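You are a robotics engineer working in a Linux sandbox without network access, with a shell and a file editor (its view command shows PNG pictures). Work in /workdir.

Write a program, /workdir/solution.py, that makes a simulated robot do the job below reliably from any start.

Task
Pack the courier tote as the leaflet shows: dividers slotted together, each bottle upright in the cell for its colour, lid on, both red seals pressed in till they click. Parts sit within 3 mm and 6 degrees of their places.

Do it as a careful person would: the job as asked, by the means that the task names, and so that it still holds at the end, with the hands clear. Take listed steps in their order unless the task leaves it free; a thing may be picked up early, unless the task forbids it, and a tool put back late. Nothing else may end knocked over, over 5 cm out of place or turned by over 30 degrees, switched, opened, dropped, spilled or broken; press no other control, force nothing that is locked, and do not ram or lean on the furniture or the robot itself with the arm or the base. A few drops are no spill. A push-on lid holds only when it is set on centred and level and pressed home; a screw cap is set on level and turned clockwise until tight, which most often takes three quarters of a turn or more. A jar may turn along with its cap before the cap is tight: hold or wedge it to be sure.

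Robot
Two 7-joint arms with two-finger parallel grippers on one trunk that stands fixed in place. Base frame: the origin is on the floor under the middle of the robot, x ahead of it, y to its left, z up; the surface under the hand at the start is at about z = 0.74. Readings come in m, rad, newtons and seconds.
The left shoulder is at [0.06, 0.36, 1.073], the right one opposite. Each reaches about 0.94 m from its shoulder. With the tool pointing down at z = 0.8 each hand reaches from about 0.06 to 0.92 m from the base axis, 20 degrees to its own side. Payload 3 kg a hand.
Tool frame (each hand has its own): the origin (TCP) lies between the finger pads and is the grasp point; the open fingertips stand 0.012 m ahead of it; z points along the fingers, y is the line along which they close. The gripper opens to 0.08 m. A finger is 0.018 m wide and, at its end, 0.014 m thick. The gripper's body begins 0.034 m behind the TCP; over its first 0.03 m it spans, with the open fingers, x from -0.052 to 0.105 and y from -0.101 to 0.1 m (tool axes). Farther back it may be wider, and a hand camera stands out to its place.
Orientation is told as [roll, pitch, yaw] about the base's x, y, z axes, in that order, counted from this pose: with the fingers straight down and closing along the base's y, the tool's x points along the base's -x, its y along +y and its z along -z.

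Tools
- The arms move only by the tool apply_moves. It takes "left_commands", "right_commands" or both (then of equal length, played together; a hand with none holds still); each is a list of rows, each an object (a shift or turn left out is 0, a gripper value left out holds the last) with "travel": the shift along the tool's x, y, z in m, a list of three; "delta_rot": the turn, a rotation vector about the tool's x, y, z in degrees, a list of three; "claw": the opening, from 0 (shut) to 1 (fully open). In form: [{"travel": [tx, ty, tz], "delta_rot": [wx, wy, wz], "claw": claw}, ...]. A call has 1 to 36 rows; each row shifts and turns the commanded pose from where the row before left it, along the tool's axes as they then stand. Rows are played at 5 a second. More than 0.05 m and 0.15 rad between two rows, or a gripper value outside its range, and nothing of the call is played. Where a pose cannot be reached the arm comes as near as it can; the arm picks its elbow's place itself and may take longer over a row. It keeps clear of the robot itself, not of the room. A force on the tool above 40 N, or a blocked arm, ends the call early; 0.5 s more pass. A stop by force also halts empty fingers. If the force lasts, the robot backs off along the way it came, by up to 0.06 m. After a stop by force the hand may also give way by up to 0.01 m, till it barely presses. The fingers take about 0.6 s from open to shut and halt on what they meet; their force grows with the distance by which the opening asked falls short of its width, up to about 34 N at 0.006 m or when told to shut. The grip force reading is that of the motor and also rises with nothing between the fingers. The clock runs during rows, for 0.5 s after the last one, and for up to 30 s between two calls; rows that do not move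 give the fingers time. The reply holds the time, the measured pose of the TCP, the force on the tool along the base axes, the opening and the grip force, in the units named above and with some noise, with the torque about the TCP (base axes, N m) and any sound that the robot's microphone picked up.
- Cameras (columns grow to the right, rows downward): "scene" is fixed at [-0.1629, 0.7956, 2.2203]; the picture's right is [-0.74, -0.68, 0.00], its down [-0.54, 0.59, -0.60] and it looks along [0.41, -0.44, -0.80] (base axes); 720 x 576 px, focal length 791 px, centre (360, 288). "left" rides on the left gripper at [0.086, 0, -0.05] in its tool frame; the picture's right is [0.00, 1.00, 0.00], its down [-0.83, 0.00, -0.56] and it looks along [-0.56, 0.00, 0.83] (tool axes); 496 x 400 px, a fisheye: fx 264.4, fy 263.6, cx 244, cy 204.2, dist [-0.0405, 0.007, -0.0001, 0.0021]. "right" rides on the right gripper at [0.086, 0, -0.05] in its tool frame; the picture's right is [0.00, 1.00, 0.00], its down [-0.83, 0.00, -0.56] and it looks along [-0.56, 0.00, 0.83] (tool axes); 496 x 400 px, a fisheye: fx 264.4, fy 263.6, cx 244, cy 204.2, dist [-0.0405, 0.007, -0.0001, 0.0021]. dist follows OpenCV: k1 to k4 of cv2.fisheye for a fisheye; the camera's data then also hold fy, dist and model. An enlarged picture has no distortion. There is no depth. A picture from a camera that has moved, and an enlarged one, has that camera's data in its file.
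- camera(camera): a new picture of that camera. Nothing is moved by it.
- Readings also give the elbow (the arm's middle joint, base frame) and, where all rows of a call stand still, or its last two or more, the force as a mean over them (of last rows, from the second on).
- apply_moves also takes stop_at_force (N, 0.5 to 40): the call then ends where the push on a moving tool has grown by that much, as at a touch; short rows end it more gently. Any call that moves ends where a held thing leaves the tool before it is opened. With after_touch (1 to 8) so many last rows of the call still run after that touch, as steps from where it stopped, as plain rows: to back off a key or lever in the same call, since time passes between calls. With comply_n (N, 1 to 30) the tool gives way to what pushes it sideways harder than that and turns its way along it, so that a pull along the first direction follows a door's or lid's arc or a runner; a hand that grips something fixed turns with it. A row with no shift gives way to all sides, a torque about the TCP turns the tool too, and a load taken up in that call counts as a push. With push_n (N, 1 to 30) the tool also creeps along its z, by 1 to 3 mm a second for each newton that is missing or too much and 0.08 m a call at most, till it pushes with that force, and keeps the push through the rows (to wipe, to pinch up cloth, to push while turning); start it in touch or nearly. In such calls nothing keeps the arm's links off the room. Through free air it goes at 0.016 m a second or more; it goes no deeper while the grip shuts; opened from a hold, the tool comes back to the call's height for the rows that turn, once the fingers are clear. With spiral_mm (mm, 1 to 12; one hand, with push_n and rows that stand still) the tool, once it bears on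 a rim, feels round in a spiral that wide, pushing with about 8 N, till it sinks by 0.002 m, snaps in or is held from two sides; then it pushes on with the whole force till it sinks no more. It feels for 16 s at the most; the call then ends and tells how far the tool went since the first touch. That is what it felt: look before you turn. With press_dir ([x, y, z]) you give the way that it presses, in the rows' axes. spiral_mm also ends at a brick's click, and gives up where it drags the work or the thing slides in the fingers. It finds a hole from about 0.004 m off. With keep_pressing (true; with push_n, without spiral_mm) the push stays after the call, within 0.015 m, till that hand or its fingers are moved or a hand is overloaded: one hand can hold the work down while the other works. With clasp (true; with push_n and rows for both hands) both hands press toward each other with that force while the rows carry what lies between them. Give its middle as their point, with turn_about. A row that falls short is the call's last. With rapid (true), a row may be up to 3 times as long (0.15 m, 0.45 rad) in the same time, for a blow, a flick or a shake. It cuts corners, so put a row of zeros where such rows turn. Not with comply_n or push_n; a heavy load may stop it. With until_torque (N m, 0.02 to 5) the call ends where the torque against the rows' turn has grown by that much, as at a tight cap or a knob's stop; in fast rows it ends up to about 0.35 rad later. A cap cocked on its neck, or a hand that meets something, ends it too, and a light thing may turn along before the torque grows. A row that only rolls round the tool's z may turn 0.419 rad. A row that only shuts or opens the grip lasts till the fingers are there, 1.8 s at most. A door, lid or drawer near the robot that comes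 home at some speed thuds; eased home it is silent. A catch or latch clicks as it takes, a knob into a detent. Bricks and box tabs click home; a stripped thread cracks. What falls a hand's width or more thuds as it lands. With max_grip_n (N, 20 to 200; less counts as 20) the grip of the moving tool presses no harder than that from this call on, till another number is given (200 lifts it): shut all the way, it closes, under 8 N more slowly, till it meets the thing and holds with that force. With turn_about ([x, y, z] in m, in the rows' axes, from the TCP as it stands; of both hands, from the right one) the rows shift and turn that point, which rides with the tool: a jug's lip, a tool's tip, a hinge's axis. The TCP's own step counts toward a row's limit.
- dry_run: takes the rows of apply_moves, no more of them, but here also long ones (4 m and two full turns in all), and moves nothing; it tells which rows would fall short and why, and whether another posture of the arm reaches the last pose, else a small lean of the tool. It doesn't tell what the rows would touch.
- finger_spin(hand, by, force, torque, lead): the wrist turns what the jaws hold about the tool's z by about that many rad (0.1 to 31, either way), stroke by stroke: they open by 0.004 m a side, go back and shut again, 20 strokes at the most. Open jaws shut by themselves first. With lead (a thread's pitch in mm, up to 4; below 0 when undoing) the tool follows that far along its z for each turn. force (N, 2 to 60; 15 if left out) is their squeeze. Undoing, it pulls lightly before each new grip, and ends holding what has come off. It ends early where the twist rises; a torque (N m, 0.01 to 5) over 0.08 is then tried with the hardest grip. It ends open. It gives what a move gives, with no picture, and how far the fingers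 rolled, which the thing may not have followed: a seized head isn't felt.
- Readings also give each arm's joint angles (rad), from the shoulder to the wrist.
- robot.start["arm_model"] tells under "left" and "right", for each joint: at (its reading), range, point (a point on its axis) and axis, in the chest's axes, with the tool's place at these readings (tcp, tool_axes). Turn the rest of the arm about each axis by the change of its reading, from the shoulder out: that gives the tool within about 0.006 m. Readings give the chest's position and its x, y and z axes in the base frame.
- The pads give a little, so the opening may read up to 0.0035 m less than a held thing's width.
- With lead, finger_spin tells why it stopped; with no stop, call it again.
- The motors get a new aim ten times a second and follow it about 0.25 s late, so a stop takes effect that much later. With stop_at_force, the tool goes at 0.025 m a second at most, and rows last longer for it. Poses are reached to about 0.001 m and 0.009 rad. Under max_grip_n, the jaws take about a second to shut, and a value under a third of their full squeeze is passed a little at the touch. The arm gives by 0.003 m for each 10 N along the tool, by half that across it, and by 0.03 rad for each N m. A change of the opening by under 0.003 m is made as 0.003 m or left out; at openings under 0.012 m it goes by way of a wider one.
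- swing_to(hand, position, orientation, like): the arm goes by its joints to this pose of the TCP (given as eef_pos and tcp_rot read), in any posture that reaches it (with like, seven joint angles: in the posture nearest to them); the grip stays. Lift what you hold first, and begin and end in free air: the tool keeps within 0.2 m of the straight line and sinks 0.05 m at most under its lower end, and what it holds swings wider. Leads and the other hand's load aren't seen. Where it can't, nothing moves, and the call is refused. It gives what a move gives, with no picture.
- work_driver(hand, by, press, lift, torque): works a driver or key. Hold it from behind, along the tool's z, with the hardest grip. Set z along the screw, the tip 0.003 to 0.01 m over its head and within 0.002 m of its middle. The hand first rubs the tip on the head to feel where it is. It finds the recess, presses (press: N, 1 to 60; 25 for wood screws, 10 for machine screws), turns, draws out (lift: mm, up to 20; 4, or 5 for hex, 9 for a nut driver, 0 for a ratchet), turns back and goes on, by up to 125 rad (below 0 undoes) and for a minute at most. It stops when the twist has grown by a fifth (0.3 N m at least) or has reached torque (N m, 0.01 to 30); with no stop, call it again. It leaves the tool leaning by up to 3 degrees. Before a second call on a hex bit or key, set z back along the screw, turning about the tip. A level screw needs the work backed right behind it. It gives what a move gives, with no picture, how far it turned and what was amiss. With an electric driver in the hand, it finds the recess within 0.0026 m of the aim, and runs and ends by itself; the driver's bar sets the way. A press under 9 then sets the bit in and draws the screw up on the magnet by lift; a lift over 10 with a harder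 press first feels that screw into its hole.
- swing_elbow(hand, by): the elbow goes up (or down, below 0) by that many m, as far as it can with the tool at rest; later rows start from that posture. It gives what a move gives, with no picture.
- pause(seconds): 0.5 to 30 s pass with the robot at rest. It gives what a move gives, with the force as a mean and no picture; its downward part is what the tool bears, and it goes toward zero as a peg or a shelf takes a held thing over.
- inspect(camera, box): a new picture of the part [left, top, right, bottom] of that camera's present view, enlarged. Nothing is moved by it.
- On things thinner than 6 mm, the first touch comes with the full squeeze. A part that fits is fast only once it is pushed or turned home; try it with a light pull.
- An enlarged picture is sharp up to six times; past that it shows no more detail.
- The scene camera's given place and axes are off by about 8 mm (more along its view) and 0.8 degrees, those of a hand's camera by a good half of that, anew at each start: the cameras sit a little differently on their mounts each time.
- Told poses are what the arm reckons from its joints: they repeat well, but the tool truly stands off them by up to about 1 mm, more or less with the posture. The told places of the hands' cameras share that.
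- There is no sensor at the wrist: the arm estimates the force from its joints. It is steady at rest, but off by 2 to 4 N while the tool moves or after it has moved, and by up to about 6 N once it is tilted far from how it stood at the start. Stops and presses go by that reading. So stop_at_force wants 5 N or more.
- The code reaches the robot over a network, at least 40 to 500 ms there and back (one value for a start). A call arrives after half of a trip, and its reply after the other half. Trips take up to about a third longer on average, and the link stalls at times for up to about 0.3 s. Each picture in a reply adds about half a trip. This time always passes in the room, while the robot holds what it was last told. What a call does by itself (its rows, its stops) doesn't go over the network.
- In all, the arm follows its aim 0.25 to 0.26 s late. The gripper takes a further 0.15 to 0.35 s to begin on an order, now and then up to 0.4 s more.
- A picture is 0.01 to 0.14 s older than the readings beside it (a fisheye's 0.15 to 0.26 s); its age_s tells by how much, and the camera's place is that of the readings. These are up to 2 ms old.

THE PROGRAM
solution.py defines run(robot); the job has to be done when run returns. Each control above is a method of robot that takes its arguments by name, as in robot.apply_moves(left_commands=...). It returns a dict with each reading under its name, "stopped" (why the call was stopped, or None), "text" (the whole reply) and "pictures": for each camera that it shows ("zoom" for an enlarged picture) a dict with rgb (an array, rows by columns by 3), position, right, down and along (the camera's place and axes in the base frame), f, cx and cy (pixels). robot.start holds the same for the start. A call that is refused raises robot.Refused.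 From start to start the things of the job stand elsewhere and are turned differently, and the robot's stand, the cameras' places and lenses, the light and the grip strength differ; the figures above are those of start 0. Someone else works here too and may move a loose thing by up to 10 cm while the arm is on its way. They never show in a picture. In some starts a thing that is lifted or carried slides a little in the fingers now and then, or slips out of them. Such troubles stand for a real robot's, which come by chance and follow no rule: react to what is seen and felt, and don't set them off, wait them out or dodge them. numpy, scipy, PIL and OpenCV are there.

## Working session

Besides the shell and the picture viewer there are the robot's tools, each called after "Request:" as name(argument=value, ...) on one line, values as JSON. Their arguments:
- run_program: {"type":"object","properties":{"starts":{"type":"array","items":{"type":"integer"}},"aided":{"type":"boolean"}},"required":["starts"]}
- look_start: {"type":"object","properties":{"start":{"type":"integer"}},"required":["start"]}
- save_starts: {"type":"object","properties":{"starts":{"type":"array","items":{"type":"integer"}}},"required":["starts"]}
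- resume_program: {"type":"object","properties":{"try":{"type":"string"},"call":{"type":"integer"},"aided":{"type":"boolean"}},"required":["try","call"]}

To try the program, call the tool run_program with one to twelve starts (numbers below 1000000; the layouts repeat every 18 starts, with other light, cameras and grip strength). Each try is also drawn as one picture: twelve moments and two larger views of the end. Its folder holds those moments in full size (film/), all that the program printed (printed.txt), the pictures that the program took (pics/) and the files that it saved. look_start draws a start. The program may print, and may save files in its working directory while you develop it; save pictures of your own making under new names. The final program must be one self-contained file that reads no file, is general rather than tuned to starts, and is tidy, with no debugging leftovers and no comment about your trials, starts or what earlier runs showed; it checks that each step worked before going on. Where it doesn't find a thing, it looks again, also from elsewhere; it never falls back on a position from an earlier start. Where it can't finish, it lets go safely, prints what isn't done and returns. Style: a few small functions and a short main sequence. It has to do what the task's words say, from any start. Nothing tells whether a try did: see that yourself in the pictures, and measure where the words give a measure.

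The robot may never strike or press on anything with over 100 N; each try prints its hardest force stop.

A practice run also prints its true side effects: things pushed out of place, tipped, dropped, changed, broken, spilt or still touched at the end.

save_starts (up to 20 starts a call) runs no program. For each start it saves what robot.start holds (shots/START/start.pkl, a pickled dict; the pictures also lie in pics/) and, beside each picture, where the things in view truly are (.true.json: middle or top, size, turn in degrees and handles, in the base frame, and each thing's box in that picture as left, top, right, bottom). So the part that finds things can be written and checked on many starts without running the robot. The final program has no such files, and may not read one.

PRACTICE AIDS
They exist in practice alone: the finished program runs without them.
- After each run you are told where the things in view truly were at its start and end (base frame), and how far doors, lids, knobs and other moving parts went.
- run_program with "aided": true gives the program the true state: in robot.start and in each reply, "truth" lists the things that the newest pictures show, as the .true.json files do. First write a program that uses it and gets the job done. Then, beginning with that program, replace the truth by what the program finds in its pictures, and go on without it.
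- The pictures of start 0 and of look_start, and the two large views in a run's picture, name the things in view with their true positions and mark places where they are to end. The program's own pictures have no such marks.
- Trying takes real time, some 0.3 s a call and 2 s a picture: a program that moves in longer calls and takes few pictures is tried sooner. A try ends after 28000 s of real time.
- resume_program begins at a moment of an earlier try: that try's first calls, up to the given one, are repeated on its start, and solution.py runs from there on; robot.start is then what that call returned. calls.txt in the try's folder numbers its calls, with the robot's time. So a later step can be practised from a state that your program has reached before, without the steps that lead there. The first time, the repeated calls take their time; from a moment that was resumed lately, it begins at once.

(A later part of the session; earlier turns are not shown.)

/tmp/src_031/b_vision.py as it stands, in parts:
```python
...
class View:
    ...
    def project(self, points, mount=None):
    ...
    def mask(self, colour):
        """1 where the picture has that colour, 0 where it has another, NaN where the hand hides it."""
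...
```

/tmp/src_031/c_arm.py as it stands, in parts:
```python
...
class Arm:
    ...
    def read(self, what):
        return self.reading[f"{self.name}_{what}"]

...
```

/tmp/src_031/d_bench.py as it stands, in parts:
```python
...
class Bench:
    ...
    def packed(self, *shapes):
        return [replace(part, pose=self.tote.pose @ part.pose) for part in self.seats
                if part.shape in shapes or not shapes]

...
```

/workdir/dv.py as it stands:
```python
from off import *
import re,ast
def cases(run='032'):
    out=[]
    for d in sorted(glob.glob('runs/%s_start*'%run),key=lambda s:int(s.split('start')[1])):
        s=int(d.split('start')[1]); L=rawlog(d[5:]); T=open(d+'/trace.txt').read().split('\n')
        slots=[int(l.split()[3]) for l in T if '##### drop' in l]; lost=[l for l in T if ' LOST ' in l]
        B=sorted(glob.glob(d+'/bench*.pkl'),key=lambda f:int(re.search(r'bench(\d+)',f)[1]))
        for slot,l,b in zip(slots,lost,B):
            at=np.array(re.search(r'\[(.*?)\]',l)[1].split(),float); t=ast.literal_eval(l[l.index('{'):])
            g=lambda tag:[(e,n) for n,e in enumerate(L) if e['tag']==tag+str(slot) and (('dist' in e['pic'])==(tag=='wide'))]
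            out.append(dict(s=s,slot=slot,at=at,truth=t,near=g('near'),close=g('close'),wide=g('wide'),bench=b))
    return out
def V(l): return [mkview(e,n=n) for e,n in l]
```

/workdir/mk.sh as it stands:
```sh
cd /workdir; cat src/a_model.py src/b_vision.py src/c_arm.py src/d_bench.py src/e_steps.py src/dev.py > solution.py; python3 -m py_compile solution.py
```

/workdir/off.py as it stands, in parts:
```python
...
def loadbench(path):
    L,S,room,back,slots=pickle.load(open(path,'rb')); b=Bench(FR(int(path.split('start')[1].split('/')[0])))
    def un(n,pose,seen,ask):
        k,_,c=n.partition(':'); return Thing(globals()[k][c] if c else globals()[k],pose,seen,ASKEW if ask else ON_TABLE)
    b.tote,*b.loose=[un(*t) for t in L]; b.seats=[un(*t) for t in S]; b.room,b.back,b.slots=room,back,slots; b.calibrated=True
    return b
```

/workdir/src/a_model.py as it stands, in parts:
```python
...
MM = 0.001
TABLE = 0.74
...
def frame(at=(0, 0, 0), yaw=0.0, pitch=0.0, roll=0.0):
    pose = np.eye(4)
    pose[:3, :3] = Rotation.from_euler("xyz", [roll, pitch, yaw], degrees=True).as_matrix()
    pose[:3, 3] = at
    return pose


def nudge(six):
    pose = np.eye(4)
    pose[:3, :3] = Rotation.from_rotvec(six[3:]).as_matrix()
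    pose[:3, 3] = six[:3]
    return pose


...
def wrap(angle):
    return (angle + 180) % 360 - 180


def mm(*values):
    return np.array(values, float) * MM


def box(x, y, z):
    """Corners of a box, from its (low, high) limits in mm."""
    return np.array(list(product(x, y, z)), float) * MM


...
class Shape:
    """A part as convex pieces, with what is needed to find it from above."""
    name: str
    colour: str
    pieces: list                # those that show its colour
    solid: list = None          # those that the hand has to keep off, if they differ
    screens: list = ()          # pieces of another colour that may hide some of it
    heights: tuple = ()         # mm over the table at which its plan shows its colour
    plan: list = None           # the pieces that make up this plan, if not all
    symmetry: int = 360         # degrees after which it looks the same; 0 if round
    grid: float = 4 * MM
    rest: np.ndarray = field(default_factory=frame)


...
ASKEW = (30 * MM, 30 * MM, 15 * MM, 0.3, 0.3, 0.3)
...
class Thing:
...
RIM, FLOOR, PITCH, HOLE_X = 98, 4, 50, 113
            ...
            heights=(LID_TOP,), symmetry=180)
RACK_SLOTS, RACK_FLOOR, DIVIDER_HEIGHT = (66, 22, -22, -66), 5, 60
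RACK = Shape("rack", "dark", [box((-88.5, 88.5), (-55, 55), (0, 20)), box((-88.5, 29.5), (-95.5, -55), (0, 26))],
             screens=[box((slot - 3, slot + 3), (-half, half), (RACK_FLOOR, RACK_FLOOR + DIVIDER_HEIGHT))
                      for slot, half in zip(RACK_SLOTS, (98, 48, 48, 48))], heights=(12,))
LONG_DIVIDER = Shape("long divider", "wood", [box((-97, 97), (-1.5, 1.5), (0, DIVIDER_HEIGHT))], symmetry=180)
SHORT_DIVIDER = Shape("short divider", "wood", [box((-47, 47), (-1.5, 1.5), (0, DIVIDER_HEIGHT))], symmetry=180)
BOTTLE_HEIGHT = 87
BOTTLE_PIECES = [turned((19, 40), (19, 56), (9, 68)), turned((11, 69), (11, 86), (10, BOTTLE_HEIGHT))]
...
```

```bash
cd /workdir && python3 - <<'E'
s=open('src/a_model.py').read()
s=s.replace('''LONG_DIVIDER = Shape("long divider", "wood", [box((-97, 97), (-1.5, 1.5), (0, DIVIDER_HEIGHT))], symmetry=180)
SHORT_DIVIDER = Shape("short divider", "wood", [box((-47, 47), (-1.5, 1.5), (0, DIVIDER_HEIGHT))], symmetry=180)
''','''LONG_DIVIDER = Shape("long divider", "wood", [box((-97, 97), (-1.5, 1.5), (0, DIVIDER_HEIGHT))], symmetry=180,
                     slits=[mm((x, 0, 30), (x, 0, DIVIDER_HEIGHT)) for x in (-PITCH, 0, PITCH)])
SHORT_DIVIDER = Shape("short divider", "wood", [box((-47, 47), (-1.5, 1.5), (0, DIVIDER_HEIGHT))], symmetry=180,
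                      slits=[mm((0, 0, 0), (0, 0, 30))])
''')
s=s.replace('''    heights: tuple = ()         # mm''','''    slits: list = ()            # those cut into it, each by its two ends
    heights: tuple = ()         # mm''')
s=s.replace("RACK_SLOTS, RACK_FLOOR, DIVIDER_HEIGHT = (66, 22, -22, -66), 5, 60\n","RACK_SLOTS, RACK_FLOOR, DIVIDER_HEIGHT = (66, 22, -22, -66), 5, 60\n")
s=s.replace('''    pose = np.eye(4)
    pose[:3, :3] = Rotation.from_rotvec(six[3:]).as_matrix()
    pose[:3, 3] = six[:3]
    return pose
''','''    """A shift and a rotation vector as a pose; also many at once."""
    pose = np.tile(np.eye(4), (*six.shape[:-1], 1, 1))
    pose[..., :3, :3] = Rotation.from_rotvec(six[..., 3:]).as_matrix()
    pose[..., :3, 3] = six[..., :3]
    return pose
''')
open('src/a_model.py','w').write(s)
s=open('src/b_vision.py').read().rstrip('\n')+'''


# ------------------------------------------------------------------ finding a fallen divider

WAYS = 12                       # directions into which edges are sorted


def nearness(view, things):
    """For each pixel of an enlarged view, the inverse depth at which it meets the table or one of those things."""
    camera, lens = view.told @ nudge(view.arm.mount), view.lens
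    v, u = np.indices(view.level.shape) + 0.5
    rays = np.dstack([(u - lens["cx"]) / lens["f"], (v - lens["cy"]) / lens["f"], np.ones(u.shape)])
    near = rays @ camera[2, :3] / (TABLE - camera[2, 3])
    for thing in things:
        local = np.linalg.inv(thing.pose) @ camera
        for piece in thing.shape.solid or thing.shape.pieces:
            ends = [(corner - local[:3, 3]) / (rays @ local[:3, :3].T) for corner in (piece.min(0), piece.max(0))]
            enter, leave = np.minimum(*ends).max(2), np.maximum(*ends).min(2)
            near = np.maximum(near, (enter < leave) / enter)
    return np.float32(near)


def faint_edges(view):
    """For each direction, how clearly (0 to 1) a straight edge runs through each pixel."""
    u, v = np.meshgrid(*[np.arange(-14, 15.0)] * 2)
    steps = []
    for angle in np.arange(WAYS) * np.pi / WAYS:
        along, across = u * np.cos(angle) + v * np.sin(angle), v * np.cos(angle) - u * np.sin(angle)
        step = cv2.filter2D(np.float32(view.lens["rgb"]), -1, across * np.exp(-along ** 2 / 72 - across ** 2 / 3))
        steps.append(cv2.morphologyEx(np.linalg.norm(step, axis=2), cv2.MORPH_TOPHAT, np.ones((7, 7))))
    steps = np.array(steps)
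    edges = np.clip(steps / np.median(steps) / 3.5 - 1, 0, 1)
    edges *= steps > 0.75 * cv2.dilate(steps.max(0), np.ones((3, 3)))
    return np.maximum(edges, 0.7 * np.maximum(np.roll(edges, 1, 0), np.roll(edges, -1, 0)))


class Evidence:
    """What an enlarged view says for or against a divider, which has the table's colour."""

    def __init__(self, view, known):
        self.view, self.near, self.layers = view, nearness(view, known), {}
        wood = cv2.dilate(np.nan_to_num(view.mask("wood")), np.ones((5, 5)))
        unlike = self.near > nearness(view, [thing for thing in known if thing.shape.colour == "wood"])
        explained = cv2.dilate(np.abs(cv2.Laplacian(1 / self.near, -1)), np.ones((5, 5))) > 3 * MM
        self.face = wood * (1 + 0.4 * cv2.erode(np.float32(unlike), np.ones((9, 9)))) - 1
        self.edges = np.minimum(faint_edges(view) * wood, 1 - 0.75 * np.float32(explained)) - 0.2
        self.near[view.hidden > 0] = self.near[[0, -1]] = self.near[:, [0, -1]] = 1 / MM

    def blurred(self, blur):
        """The maps of the edges and, last, of the face, made to allow for a miss by that much (m)."""
        if blur not in self.layers:
            size = blur * self.view.lens["f"] * np.median(self.near)
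            layers = [cv2.dilate(edges, np.ones((int(size) | 1,) * 2)) for edges in self.edges] + [self.face]
            self.layers = {blur: np.array([cv2.GaussianBlur(layer, (0, 0), size / 2) for layer in layers])}
        return self.layers[blur]

    def weigh(self, poses, lines, blur):
        """For each pose, the evidence along the lines, and how many of them are in sight."""
        normal, sight = poses[:, :3, 1], self.view.told[:3, 3] - poses[:, :3, 3]
        facing = (normal * sight).sum(1, keepdims=True) / np.linalg.norm(sight, axis=1, keepdims=True)
        face = poses[:, :3, 3] + 1.5 * MM * np.sign(facing) * normal
        ends = np.einsum("nij,lej->enli", poses[:, :3, :3], lines, optimize=True) + face[:, None]
        first, last = np.concatenate([self.view.project(ends) + 0.5, 1 / self.view.local(ends)[..., 2:]], axis=3)
        layer = np.int32(np.round(np.angle((last - first) @ [1, 1j, 0]) * WAYS / np.pi)) % WAYS
        layer[:, -2:] = WAYS
        u, v, near = np.moveaxis(first + np.multiply.outer(np.linspace(0.1, 0.9, 5), last - first), 3, 0)
        pixel = np.int32(v).clip(0, self.near.shape[0] - 1), np.int32(u).clip(0, self.near.shape[1] - 1)
        weight = np.minimum(0.25 + 3 * np.abs(facing), 1) * (1 / near < 1 / self.near[pixel] + 3 * MM + blur)
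        return (weight * self.blurred(blur)[(layer, *pixel)]).mean(0).sum(1), weight.mean(0)[:, :-2].sum(1)


def rate(poses, shape, clues, blur):
    """How well a divider, with its middle at each of those poses, fits the views."""
    (left, _, _), (right, _, top) = shape.pieces[0].min(0), shape.pieces[0].max(0)
    corners = np.array([(left, 0, 0), (right, 0, 0), (right, 0, top), (left, 0, top)])
    inside = [[(left, 0, share * top), (0.8 * right, 0, share * top)] for share in (0.2, 0.8)]
    lines = np.array([corners[[k, k - 1]] for k in range(4)] + shape.slits + inside) - corners.mean(0)
    total, shown = np.sum([clue.weigh(poses, lines, blur) for clue in clues], axis=0)
    return total / (shown + 5 * len(clues)) - (poses[:, 2, 3] < TABLE + np.abs(poses[:, 2, :3] * lines[0, 0]).sum(1))


def scatter(shape, around, reach, random, count=10000):
    """Poses by chance for the middle of a divider that has come to rest within reach of a point."""
    angles = random.uniform(-180, 180, (count, 3))
    angles[:, 1] = random.normal(0, 20, count) * (random.random(count) < 0.6) + 90 * (random.random(count) < 0.1)
    angles[::4, 0] = 90 * random.integers(0, 4, count // 4)
    poses = nudge(np.c_[around + random.uniform(-reach, reach, (count, 3)),
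                        Rotation.from_euler("xyz", angles, degrees=True).as_rotvec()])
    lifts = random.choice(mm(1, 1, 1, 6, 12, 20, 20, 40, 55, 65, 72, 80, RIM), count)
    poses[:, 2, 3] = TABLE + lifts + np.abs(poses[:, 2, :3]) @ np.ptp(shape.pieces[0], axis=0) / 2
    return poses


def likeliest(shape, clues, around, reach):
    """The divider that fits the views best: many guesses, of which ever fewer are bettered ever more finely."""
    random = np.random.default_rng(len(clues))
    poses = np.vstack([scatter(shape, around, reach, random) for _ in range(int(4000 * reach ** 2))])
    for blur, keep, rounds in ((9 * MM, 6000, 30), (5 * MM, 2000, 30), (2.5 * MM, 400, 200), (1.2 * MM, 60, 400)):
        scores = np.concatenate([rate(poses[k:k + 5000], shape, clues, blur) for k in range(0, len(poses), 5000)])
        order = np.argsort(-scores)[:keep]
        poses, scores = poses[order], scores[order]
        for k in range(rounds):
            steps = random.normal(size=(keep, 6)) * random.uniform(0.1, 1, (keep, 1)) * [1, 1, 1, 35, 20, 20]
            tries = poses @ nudge(blur * steps) @ frame(roll=180 * (k % 5 == 4))
            rated = rate(tries, shape, clues, blur)
            poses[rated > scores], scores = tries[rated > scores], np.maximum(rated, scores)
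    return Thing(shape, poses[scores.argmax()] @ frame(mm(0, 0, -DIVIDER_HEIGHT / 2)), scores.max(), ASKEW)
'''
open('src/b_vision.py','w').write(s)
E
rm src/plate.py; cat > t47.py <<'E'
from dv import *
C=cases(os.environ.get('RUN','032')); which=sys.argv[1]
for k in (map(int,sys.argv[2:]) if sys.argv[2:] else range(len(C))):
    c=C[k]; T=c['truth']; shape=LONG_DIVIDER if 'long' in T['name'] else SHORT_DIVIDER; t0=time.time(); tc=np.array(T['centre'])
    vs=V({'both':c['near']+c['close'],'null':c['near']}.get(which) or c[which])
    b=loadbench(c['bench']); known=[b.tote]+b.loose+b.packed()
    cl=[Evidence(v,known) for v in vs]
    at=c['at'] if which in('near',) else tc+[0.01,-0.01,0]
    if which=='null': d=(c['at']-tc)[:2]+1e-3; at=tc+np.r_[d/np.linalg.norm(d)*0.13,0]
    t=likeliest(shape,cl,at,0.13 if which=='near' else 0.045)
    print(k,c['s'],'%.0fs'%(time.time()-t0),'score %.3f'%t.seen,np.round((t.middle-tc)*1000,1).tolist(),'tilt %.1f (%d)'%(np.degrees(np.arccos(t.pose[2,2])),T['tilt']),'yaw %.1f'%(wrap(2*(t.yaw-T['yaw']))/2),'foot %.1f top %.1f'%(1000*(t.corners()[:,2].min()-T['foot_top_z'][0]),1000*(t.top-T['foot_top_z'][1])),flush=True)
E
(OMP_NUM_THREADS=1 python3 t47.py near > a.txt 2>&1 &) ; OMP_NUM_THREADS=1 python3 t47.py close;  OMP_NUM_THREADS=1 python3 t47.py null | cut -c1-60; cat a.txt
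```

```text
0 0 10s score 0.264 [1.6, -0.4, 0.0] tilt 88.8 (90) yaw 0.1 foot -1.2 top 1.3
1 0 9s score 0.265 [0.3, 0.9, 0.7] tilt 98.2 (99) yaw -0.3 foot 2.4 top -1.9
2 0 9s score 0.319 [-1.0, -0.3, 1.7] tilt 49.7 (50) yaw -0.1 foot 1.9 top 2.6
3 1 9s score 0.274 [0.3, 0.6, 1.9] tilt 89.7 (90) yaw 0.0 foot 1.2 top 1.7
4 1 9s score 0.274 [0.7, 1.9, 0.3] tilt 1.0 (0) yaw 0.2 foot -0.5 top 1.1
5 1 8s score 0.280 [0.3, 1.4, 1.8] tilt 118.3 (120) yaw -0.4 foot 2.1 top 1.5
6 2 9s score 0.308 [-0.4, 2.0, 1.5] tilt 15.0 (14) yaw 0.9 foot 0.0 top 2.0
7 3 9s score 0.240 [1.1, -0.3, 0.8] tilt 9.3 (9) yaw -0.3 foot 0.4 top 1.3
8 4 8s score 0.289 [0.5, 0.0, 0.0] tilt 49.3 (50) yaw 0.2 foot 0.3 top 0.7
9 5 9s score 0.283 [0.3, 0.6, 2.5] tilt 88.3 (90) yaw 0.1 foot -1.1 top 5.0
10 6 9s score 0.281 [0.1, 0.8, 0.1] tilt 16.1 (16) yaw 0.3 foot 0.4 top 0.7
11 7 9s score 0.283 [1.1, -0.3, 0.9] tilt 118.6 (120) yaw 0.1 foot -0.0 top 1.8
12 8 9s score 0.192 [0.9, -0.1, 5.4] tilt 0.6 (0) yaw -0.0 foot 5.4 top 5.4
13 8 9s score 0.340 [0.5, 1.4, 0.6] tilt 88.9 (90) yaw -0.8 foot -1.4 top 1.6
14 9 9s score 0.252 [0.5, -1.6, 0.1] tilt 37.9 (38) yaw -1.4 foot -0.7 top 1.0
15 13 9s score 0.299 [-0.7, 1.2, 1.7] tilt 50.0 (50) yaw 0.8 foot 2.0 top 2.5
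16 16 9s score 0.221 [1.0, 1.6, 2.3] tilt 49.5 (47) yaw 0.6 foot 1.5 top 2.0
17 16 9s score 0.313 [0.2, 0.7, 0.9] tilt 50.2 (50) yaw -0.4 foot 1.5 top 1.3
0 0 13s score 0.034 [93.3, 7.0, -32.8] tilt 115.1 (90) yaw -
1 0 11s score 0.019 [-63.9, -55.0, 34.6] tilt 89.1 (99) yaw 
2 0 10s score 0.052 [180.3, -4.6, 11.7] tilt 86.7 (50) yaw -
3 1 11s score 0.056 [-55.9, -183.1, 110.7] tilt 74.5 (90) ya
4 1 10s score 0.176 [77.6, -135.6, -32.2] tilt 91.8 (0) yaw 
5 1 10s score 0.202 [73.9, -19.2, 23.8] tilt 1.8 (120) yaw 0
6 2 11s score 0.084 [-168.6, 30.5, -109.0] tilt 85.6 (14) ya
7 3 11s score 0.068 [-4.8, -127.4, 2.8] tilt 3.5 (9) yaw 25.
8 4 10s score 0.063 [157.7, 31.5, 15.9] tilt 77.0 (50) yaw 5
9 5 11s score 0.099 [-4.1, -51.2, 1.4] tilt 88.9 (90) yaw -0
10 6 10s score 0.080 [90.5, -130.1, -62.9] tilt 86.1 (16) ya
11 7 10s score 0.080 [128.8, 109.4, 30.8] tilt 88.3 (120) ya
12 8 10s score 0.149 [1.3, -0.3, 3.9] tilt 2.1 (0) yaw -0.2 
13 8 10s score 0.021 [-139.6, 24.2, 96.1] tilt 68.3 (90) yaw
14 9 10s score 0.024 [14.7, -97.9, -44.8] tilt 90.0 (38) yaw
15 13 11s score 0.075 [106.9, -48.9, 11.5] tilt 86.4 (50) ya
16 16 11s score 0.058 [60.8, -102.5, 15.1] tilt 167.8 (47) y
17 16 11s score 0.075 [139.4, 64.5, -8.0] tilt 144.8 (50) ya
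0 0 22s score 0.294 [-0.3, 1.3, 0.2] tilt 91.2 (90) yaw -0.4 foot 0.5 top -0.1
1 0 20s score 0.188 [-176.0, -169.0, 35.2] tilt 88.2 (99) yaw 68.6 foot 29.5 top 39.9
2 0 19s score 0.217 [-0.4, -1.0, -0.4] tilt 49.7 (50) yaw -0.1 foot -0.1 top 0.4
3 1 18s score 0.150 [2.8, 1.6, 2.9] tilt 89.7 (90) yaw 1.2 foot 0.3 top 4.5
4 1 19s score 0.178 [77.9, -135.8, -32.5] tilt 91.9 (0) yaw -33.3 foot -5.8 top -59.2
5 1 19s score 0.212 [0.2, 0.9, -1.3] tilt 115.8 (120) yaw -0.4 foot 0.2 top -2.8
6 2 19s score 0.090 [-121.3, 54.4, -64.4] tilt 90.7 (14) yaw -16.0 foot -72.8 top -57.0
7 3 19s score 0.136 [0.7, -1.3, 5.4] tilt 7.8 (9) yaw -0.0 foot 4.8 top 5.9
8 4 19s score 0.176 [0.0, 1.6, -0.4] tilt 50.5 (50) yaw 0.3 foot -0.9 top 1.0
9 5 18s score 0.137 [0.0, -1.1, 3.1] tilt 93.7 (90) yaw -0.5 foot -0.7 top 5.9
10 6 17s score 0.093 [-51.6, 79.1, -109.2] tilt 89.3 (16) yaw 7.9 foot -70.4 top -147.1
11 7 18s score 0.222 [1.3, -0.0, 0.3] tilt 118.5 (120) yaw -0.5 foot 0.1 top 0.5
12 8 18s score 0.163 [0.5, -0.4, 0.4] tilt 0.8 (0) yaw -0.1 foot 0.0 top 0.7
13 8 17s score 0.256 [0.6, 0.8, -0.4] tilt 87.5 (90) yaw -0.6 foot -3.4 top 1.6
14 9 17s score 0.052 [-73.8, -235.8, -47.9] tilt 89.9 (38) yaw 55.0 foot -21.0 top -74.8
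15 13 17s score 0.234 [-0.4, 0.7, -1.7] tilt 50.5 (50) yaw 0.9 foot -2.3 top -0.0
16 16 18s score 0.105 [0.8, 1.0, 0.6] tilt 46.5 (47) yaw -0.7 foot -0.4 top 0.6
17 16 17s score 0.237 [1.1, 0.3, -0.7] tilt 49.9 (50) yaw 0.2 foot -0.3 top 0.0
```

```bash
cd /workdir && wc -l src/*.py && cat src/a_model.py
```

```text
  154 src/a_model.py
  395 src/b_vision.py
  212 src/c_arm.py
  335 src/d_bench.py
   56 src/dev.py
  466 src/e_steps.py
   17 src/p_survey.py
 1635 total
"""Packs the courier tote: dividers, bottles, lid and seals, guided by the hand cameras."""
from contextlib import suppress
from dataclasses import dataclass, field, replace
from functools import lru_cache
from itertools import islice, product

import cv2
import numpy as np
from scipy.ndimage import correlate1d, map_coordinates, minimum_filter1d
from scipy.optimize import least_squares
from scipy.spatial import ConvexHull
from scipy.spatial.transform import Rotation

# ------------------------------------------------------------------ geometry

MM = 0.001
TABLE = 0.74
CRUISE = TABLE + 0.21
WORK_AREA = ((0.22, 1.04), (-0.66, 0.70))
DOWN = np.diag([-1.0, 1.0, -1.0, 1.0])


def frame(at=(0, 0, 0), yaw=0.0, pitch=0.0, roll=0.0):
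    pose = np.eye(4)
    pose[:3, :3] = Rotation.from_euler("xyz", [roll, pitch, yaw], degrees=True).as_matrix()
    pose[:3, 3] = at
    return pose


def nudge(six):
    """A shift and a rotation vector as a pose; also many at once."""
    pose = np.tile(np.eye(4), (*six.shape[:-1], 1, 1))
    pose[..., :3, :3] = Rotation.from_rotvec(six[..., 3:]).as_matrix()
    pose[..., :3, 3] = six[..., :3]
    return pose


def apply(pose, points):
    return np.asarray(points, float) @ pose[:3, :3].T + pose[:3, 3]


def heading(vector):
    return np.degrees(np.arctan2(vector[1], vector[0]))


def wrap(angle):
    return (angle + 180) % 360 - 180


def mm(*values):
    return np.array(values, float) * MM


def box(x, y, z):
    """Corners of a box, from its (low, high) limits in mm."""
    return np.array(list(product(x, y, z)), float) * MM


def turned(*rings, sides=32):
    """Vertices of a solid of revolution about z, from (radius, height) pairs in mm."""
    angle = np.linspace(0, 2 * np.pi, sides, endpoint=False)
    return np.vstack([np.c_[r * np.cos(angle), r * np.sin(angle), np.full(sides, z)]
                      for r, z in rings]) * MM


# ------------------------------------------------------------------ the parts

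@dataclass(eq=False)
class Shape:
    """A part as convex pieces, with what is needed to find it from above."""
    name: str
    colour: str
    pieces: list                # those that show its colour
    solid: list = None          # those that the hand has to keep off, if they differ
    screens: list = ()          # pieces of another colour that may hide some of it
    slits: list = ()            # those cut into it, each by its two ends
    heights: tuple = ()         # mm over the table at which its plan shows its colour
    plan: list = None           # the pieces that make up this plan, if not all
    symmetry: int = 360         # degrees after which it looks the same; 0 if round
    grid: float = 4 * MM
    rest: np.ndarray = field(default_factory=frame)


ON_TABLE = (30 * MM, 30 * MM, 0, 0, 0, 0.3)
UNTURNED = (10 * MM, 10 * MM, 10 * MM, 0, 0, 0)
ASKEW = (30 * MM, 30 * MM, 15 * MM, 0.3, 0.3, 0.3)


@dataclass(eq=False)
class Thing:
    shape: Shape
    pose: np.ndarray
    seen: float = 0.0           # share of its outline that the pictures confirm
    spread: tuple = ON_TABLE    # how far a fit may shift it along and turn it about the base's axes

    @property
    def at(self):
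        return self.pose[:3, 3]

    @property
    def yaw(self):
        return heading((self.pose @ np.linalg.inv(self.shape.rest))[:3, 0])

    @property
    def middle(self):
        corners = self.corners()
        return (corners.min(0) + corners.max(0)) / 2

    @property
    def top(self):
        return self.corners()[:, 2].max()

    def corners(self):
        return apply(self.pose, np.vstack(self.shape.pieces))


RIM, FLOOR, PITCH, HOLE_X = 98, 4, 50, 113
TABS = [box((101 * end, 124 * end), (-14.8, 14.8), (RIM - 5, RIM)) for end in (1, -1)]
WALLS = ([box((-101, 101), (48.5 * side, 51 * side), (0, RIM)) for side in (1, -1)]
         + [box((98.5 * end, 101 * end), (-51, 51), (0, RIM)) for end in (1, -1)])
TOTE = Shape("tote", "blue", [box((-101, 101), (-51, 51), (0, RIM))] + TABS,
             WALLS + TABS + [box((-101, 101), (-51, 51), (0, FLOOR))],
             heights=(3, RIM), plan=[0], symmetry=180)
LID_LIP, LID_TOP, HANDLE_TOP = 6, 9, 27
LID = Shape("lid", "light", [box((-124, 124), (-51, 51), (LID_LIP + 1, LID_TOP)),
                             box((-35, 35), (-7, 7), (LID_TOP, HANDLE_TOP))],
            heights=(LID_TOP,), symmetry=180)
RACK_SLOTS, RACK_FLOOR, DIVIDER_HEIGHT = (66, 22, -22, -66), 5, 60
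RACK = Shape("rack", "dark", [box((-88.5, 88.5), (-55, 55), (0, 20)), box((-88.5, 29.5), (-95.5, -55), (0, 26))],
             screens=[box((slot - 3, slot + 3), (-half, half), (RACK_FLOOR, RACK_FLOOR + DIVIDER_HEIGHT))
                      for slot, half in zip(RACK_SLOTS, (98, 48, 48, 48))], heights=(12,))
LONG_DIVIDER = Shape("long divider", "wood", [box((-97, 97), (-1.5, 1.5), (0, DIVIDER_HEIGHT))], symmetry=180,
                     slits=[mm((x, 0, 30), (x, 0, DIVIDER_HEIGHT)) for x in (-PITCH, 0, PITCH)])
SHORT_DIVIDER = Shape("short divider", "wood", [box((-47, 47), (-1.5, 1.5), (0, DIVIDER_HEIGHT))], symmetry=180,
                      slits=[mm((0, 0, 0), (0, 0, 30))])
BOTTLE_HEIGHT = 87
BOTTLE_PIECES = [turned((19, 40), (19, 56), (9, 68)), turned((11, 69), (11, 86), (10, BOTTLE_HEIGHT))]
BACK_ROW = ("pink", "purple", "orange", "green")    # from the left; the front row is its reverse
CELLS = [(colour, frame(mm((1.5 - k) * PITCH, y, FLOOR)))
         for y, row in ((-PITCH / 2, BACK_ROW), (PITCH / 2, BACK_ROW[::-1])) for k, colour in enumerate(row)]
BOTTLES = {colour: Shape(colour + " bottle", colour, BOTTLE_PIECES, heights=(50, 68, 86), plan=[1],
                         symmetry=0, grid=2 * MM) for colour in BACK_ROW}
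CAPS = {colour: replace(bottle, colour="lit " + colour, pieces=[turned((10.65, BOTTLE_HEIGHT))], plan=None,
                        heights=(FLOOR + BOTTLE_HEIGHT,), rest=frame(mm(0, 0, FLOOR)))
        for colour, bottle in BOTTLES.items()}      # all that shows well of a bottle in the tote
FALLEN = {colour: replace(bottle, pieces=BOTTLE_PIECES + [turned((18, 0), (19, 1), (19, 11))],
                          screens=[turned((19, 12), (19, 39))], solid=[turned((19, 0), (19, 56), (11, BOTTLE_HEIGHT))],
                          heights=(19,), plan=None, symmetry=360, rest=frame(mm(44, 0, 19), pitch=-90))
          for colour, bottle in BOTTLES.items()}
SEAL_TIP = 28
SEAL = Shape("seal", "red", [turned((8, -8), (8, 8)), turned((2.5, -8), (2.5, -23), (0.9, -SEAL_TIP))],
             heights=(8,), grid=1.5 * MM, rest=frame(mm(0, 0, 8), pitch=-90))
UPENDED = replace(SEAL, heights=(16,), plan=[0], symmetry=0, rest=frame(mm(0, 0, 8), pitch=180))
```

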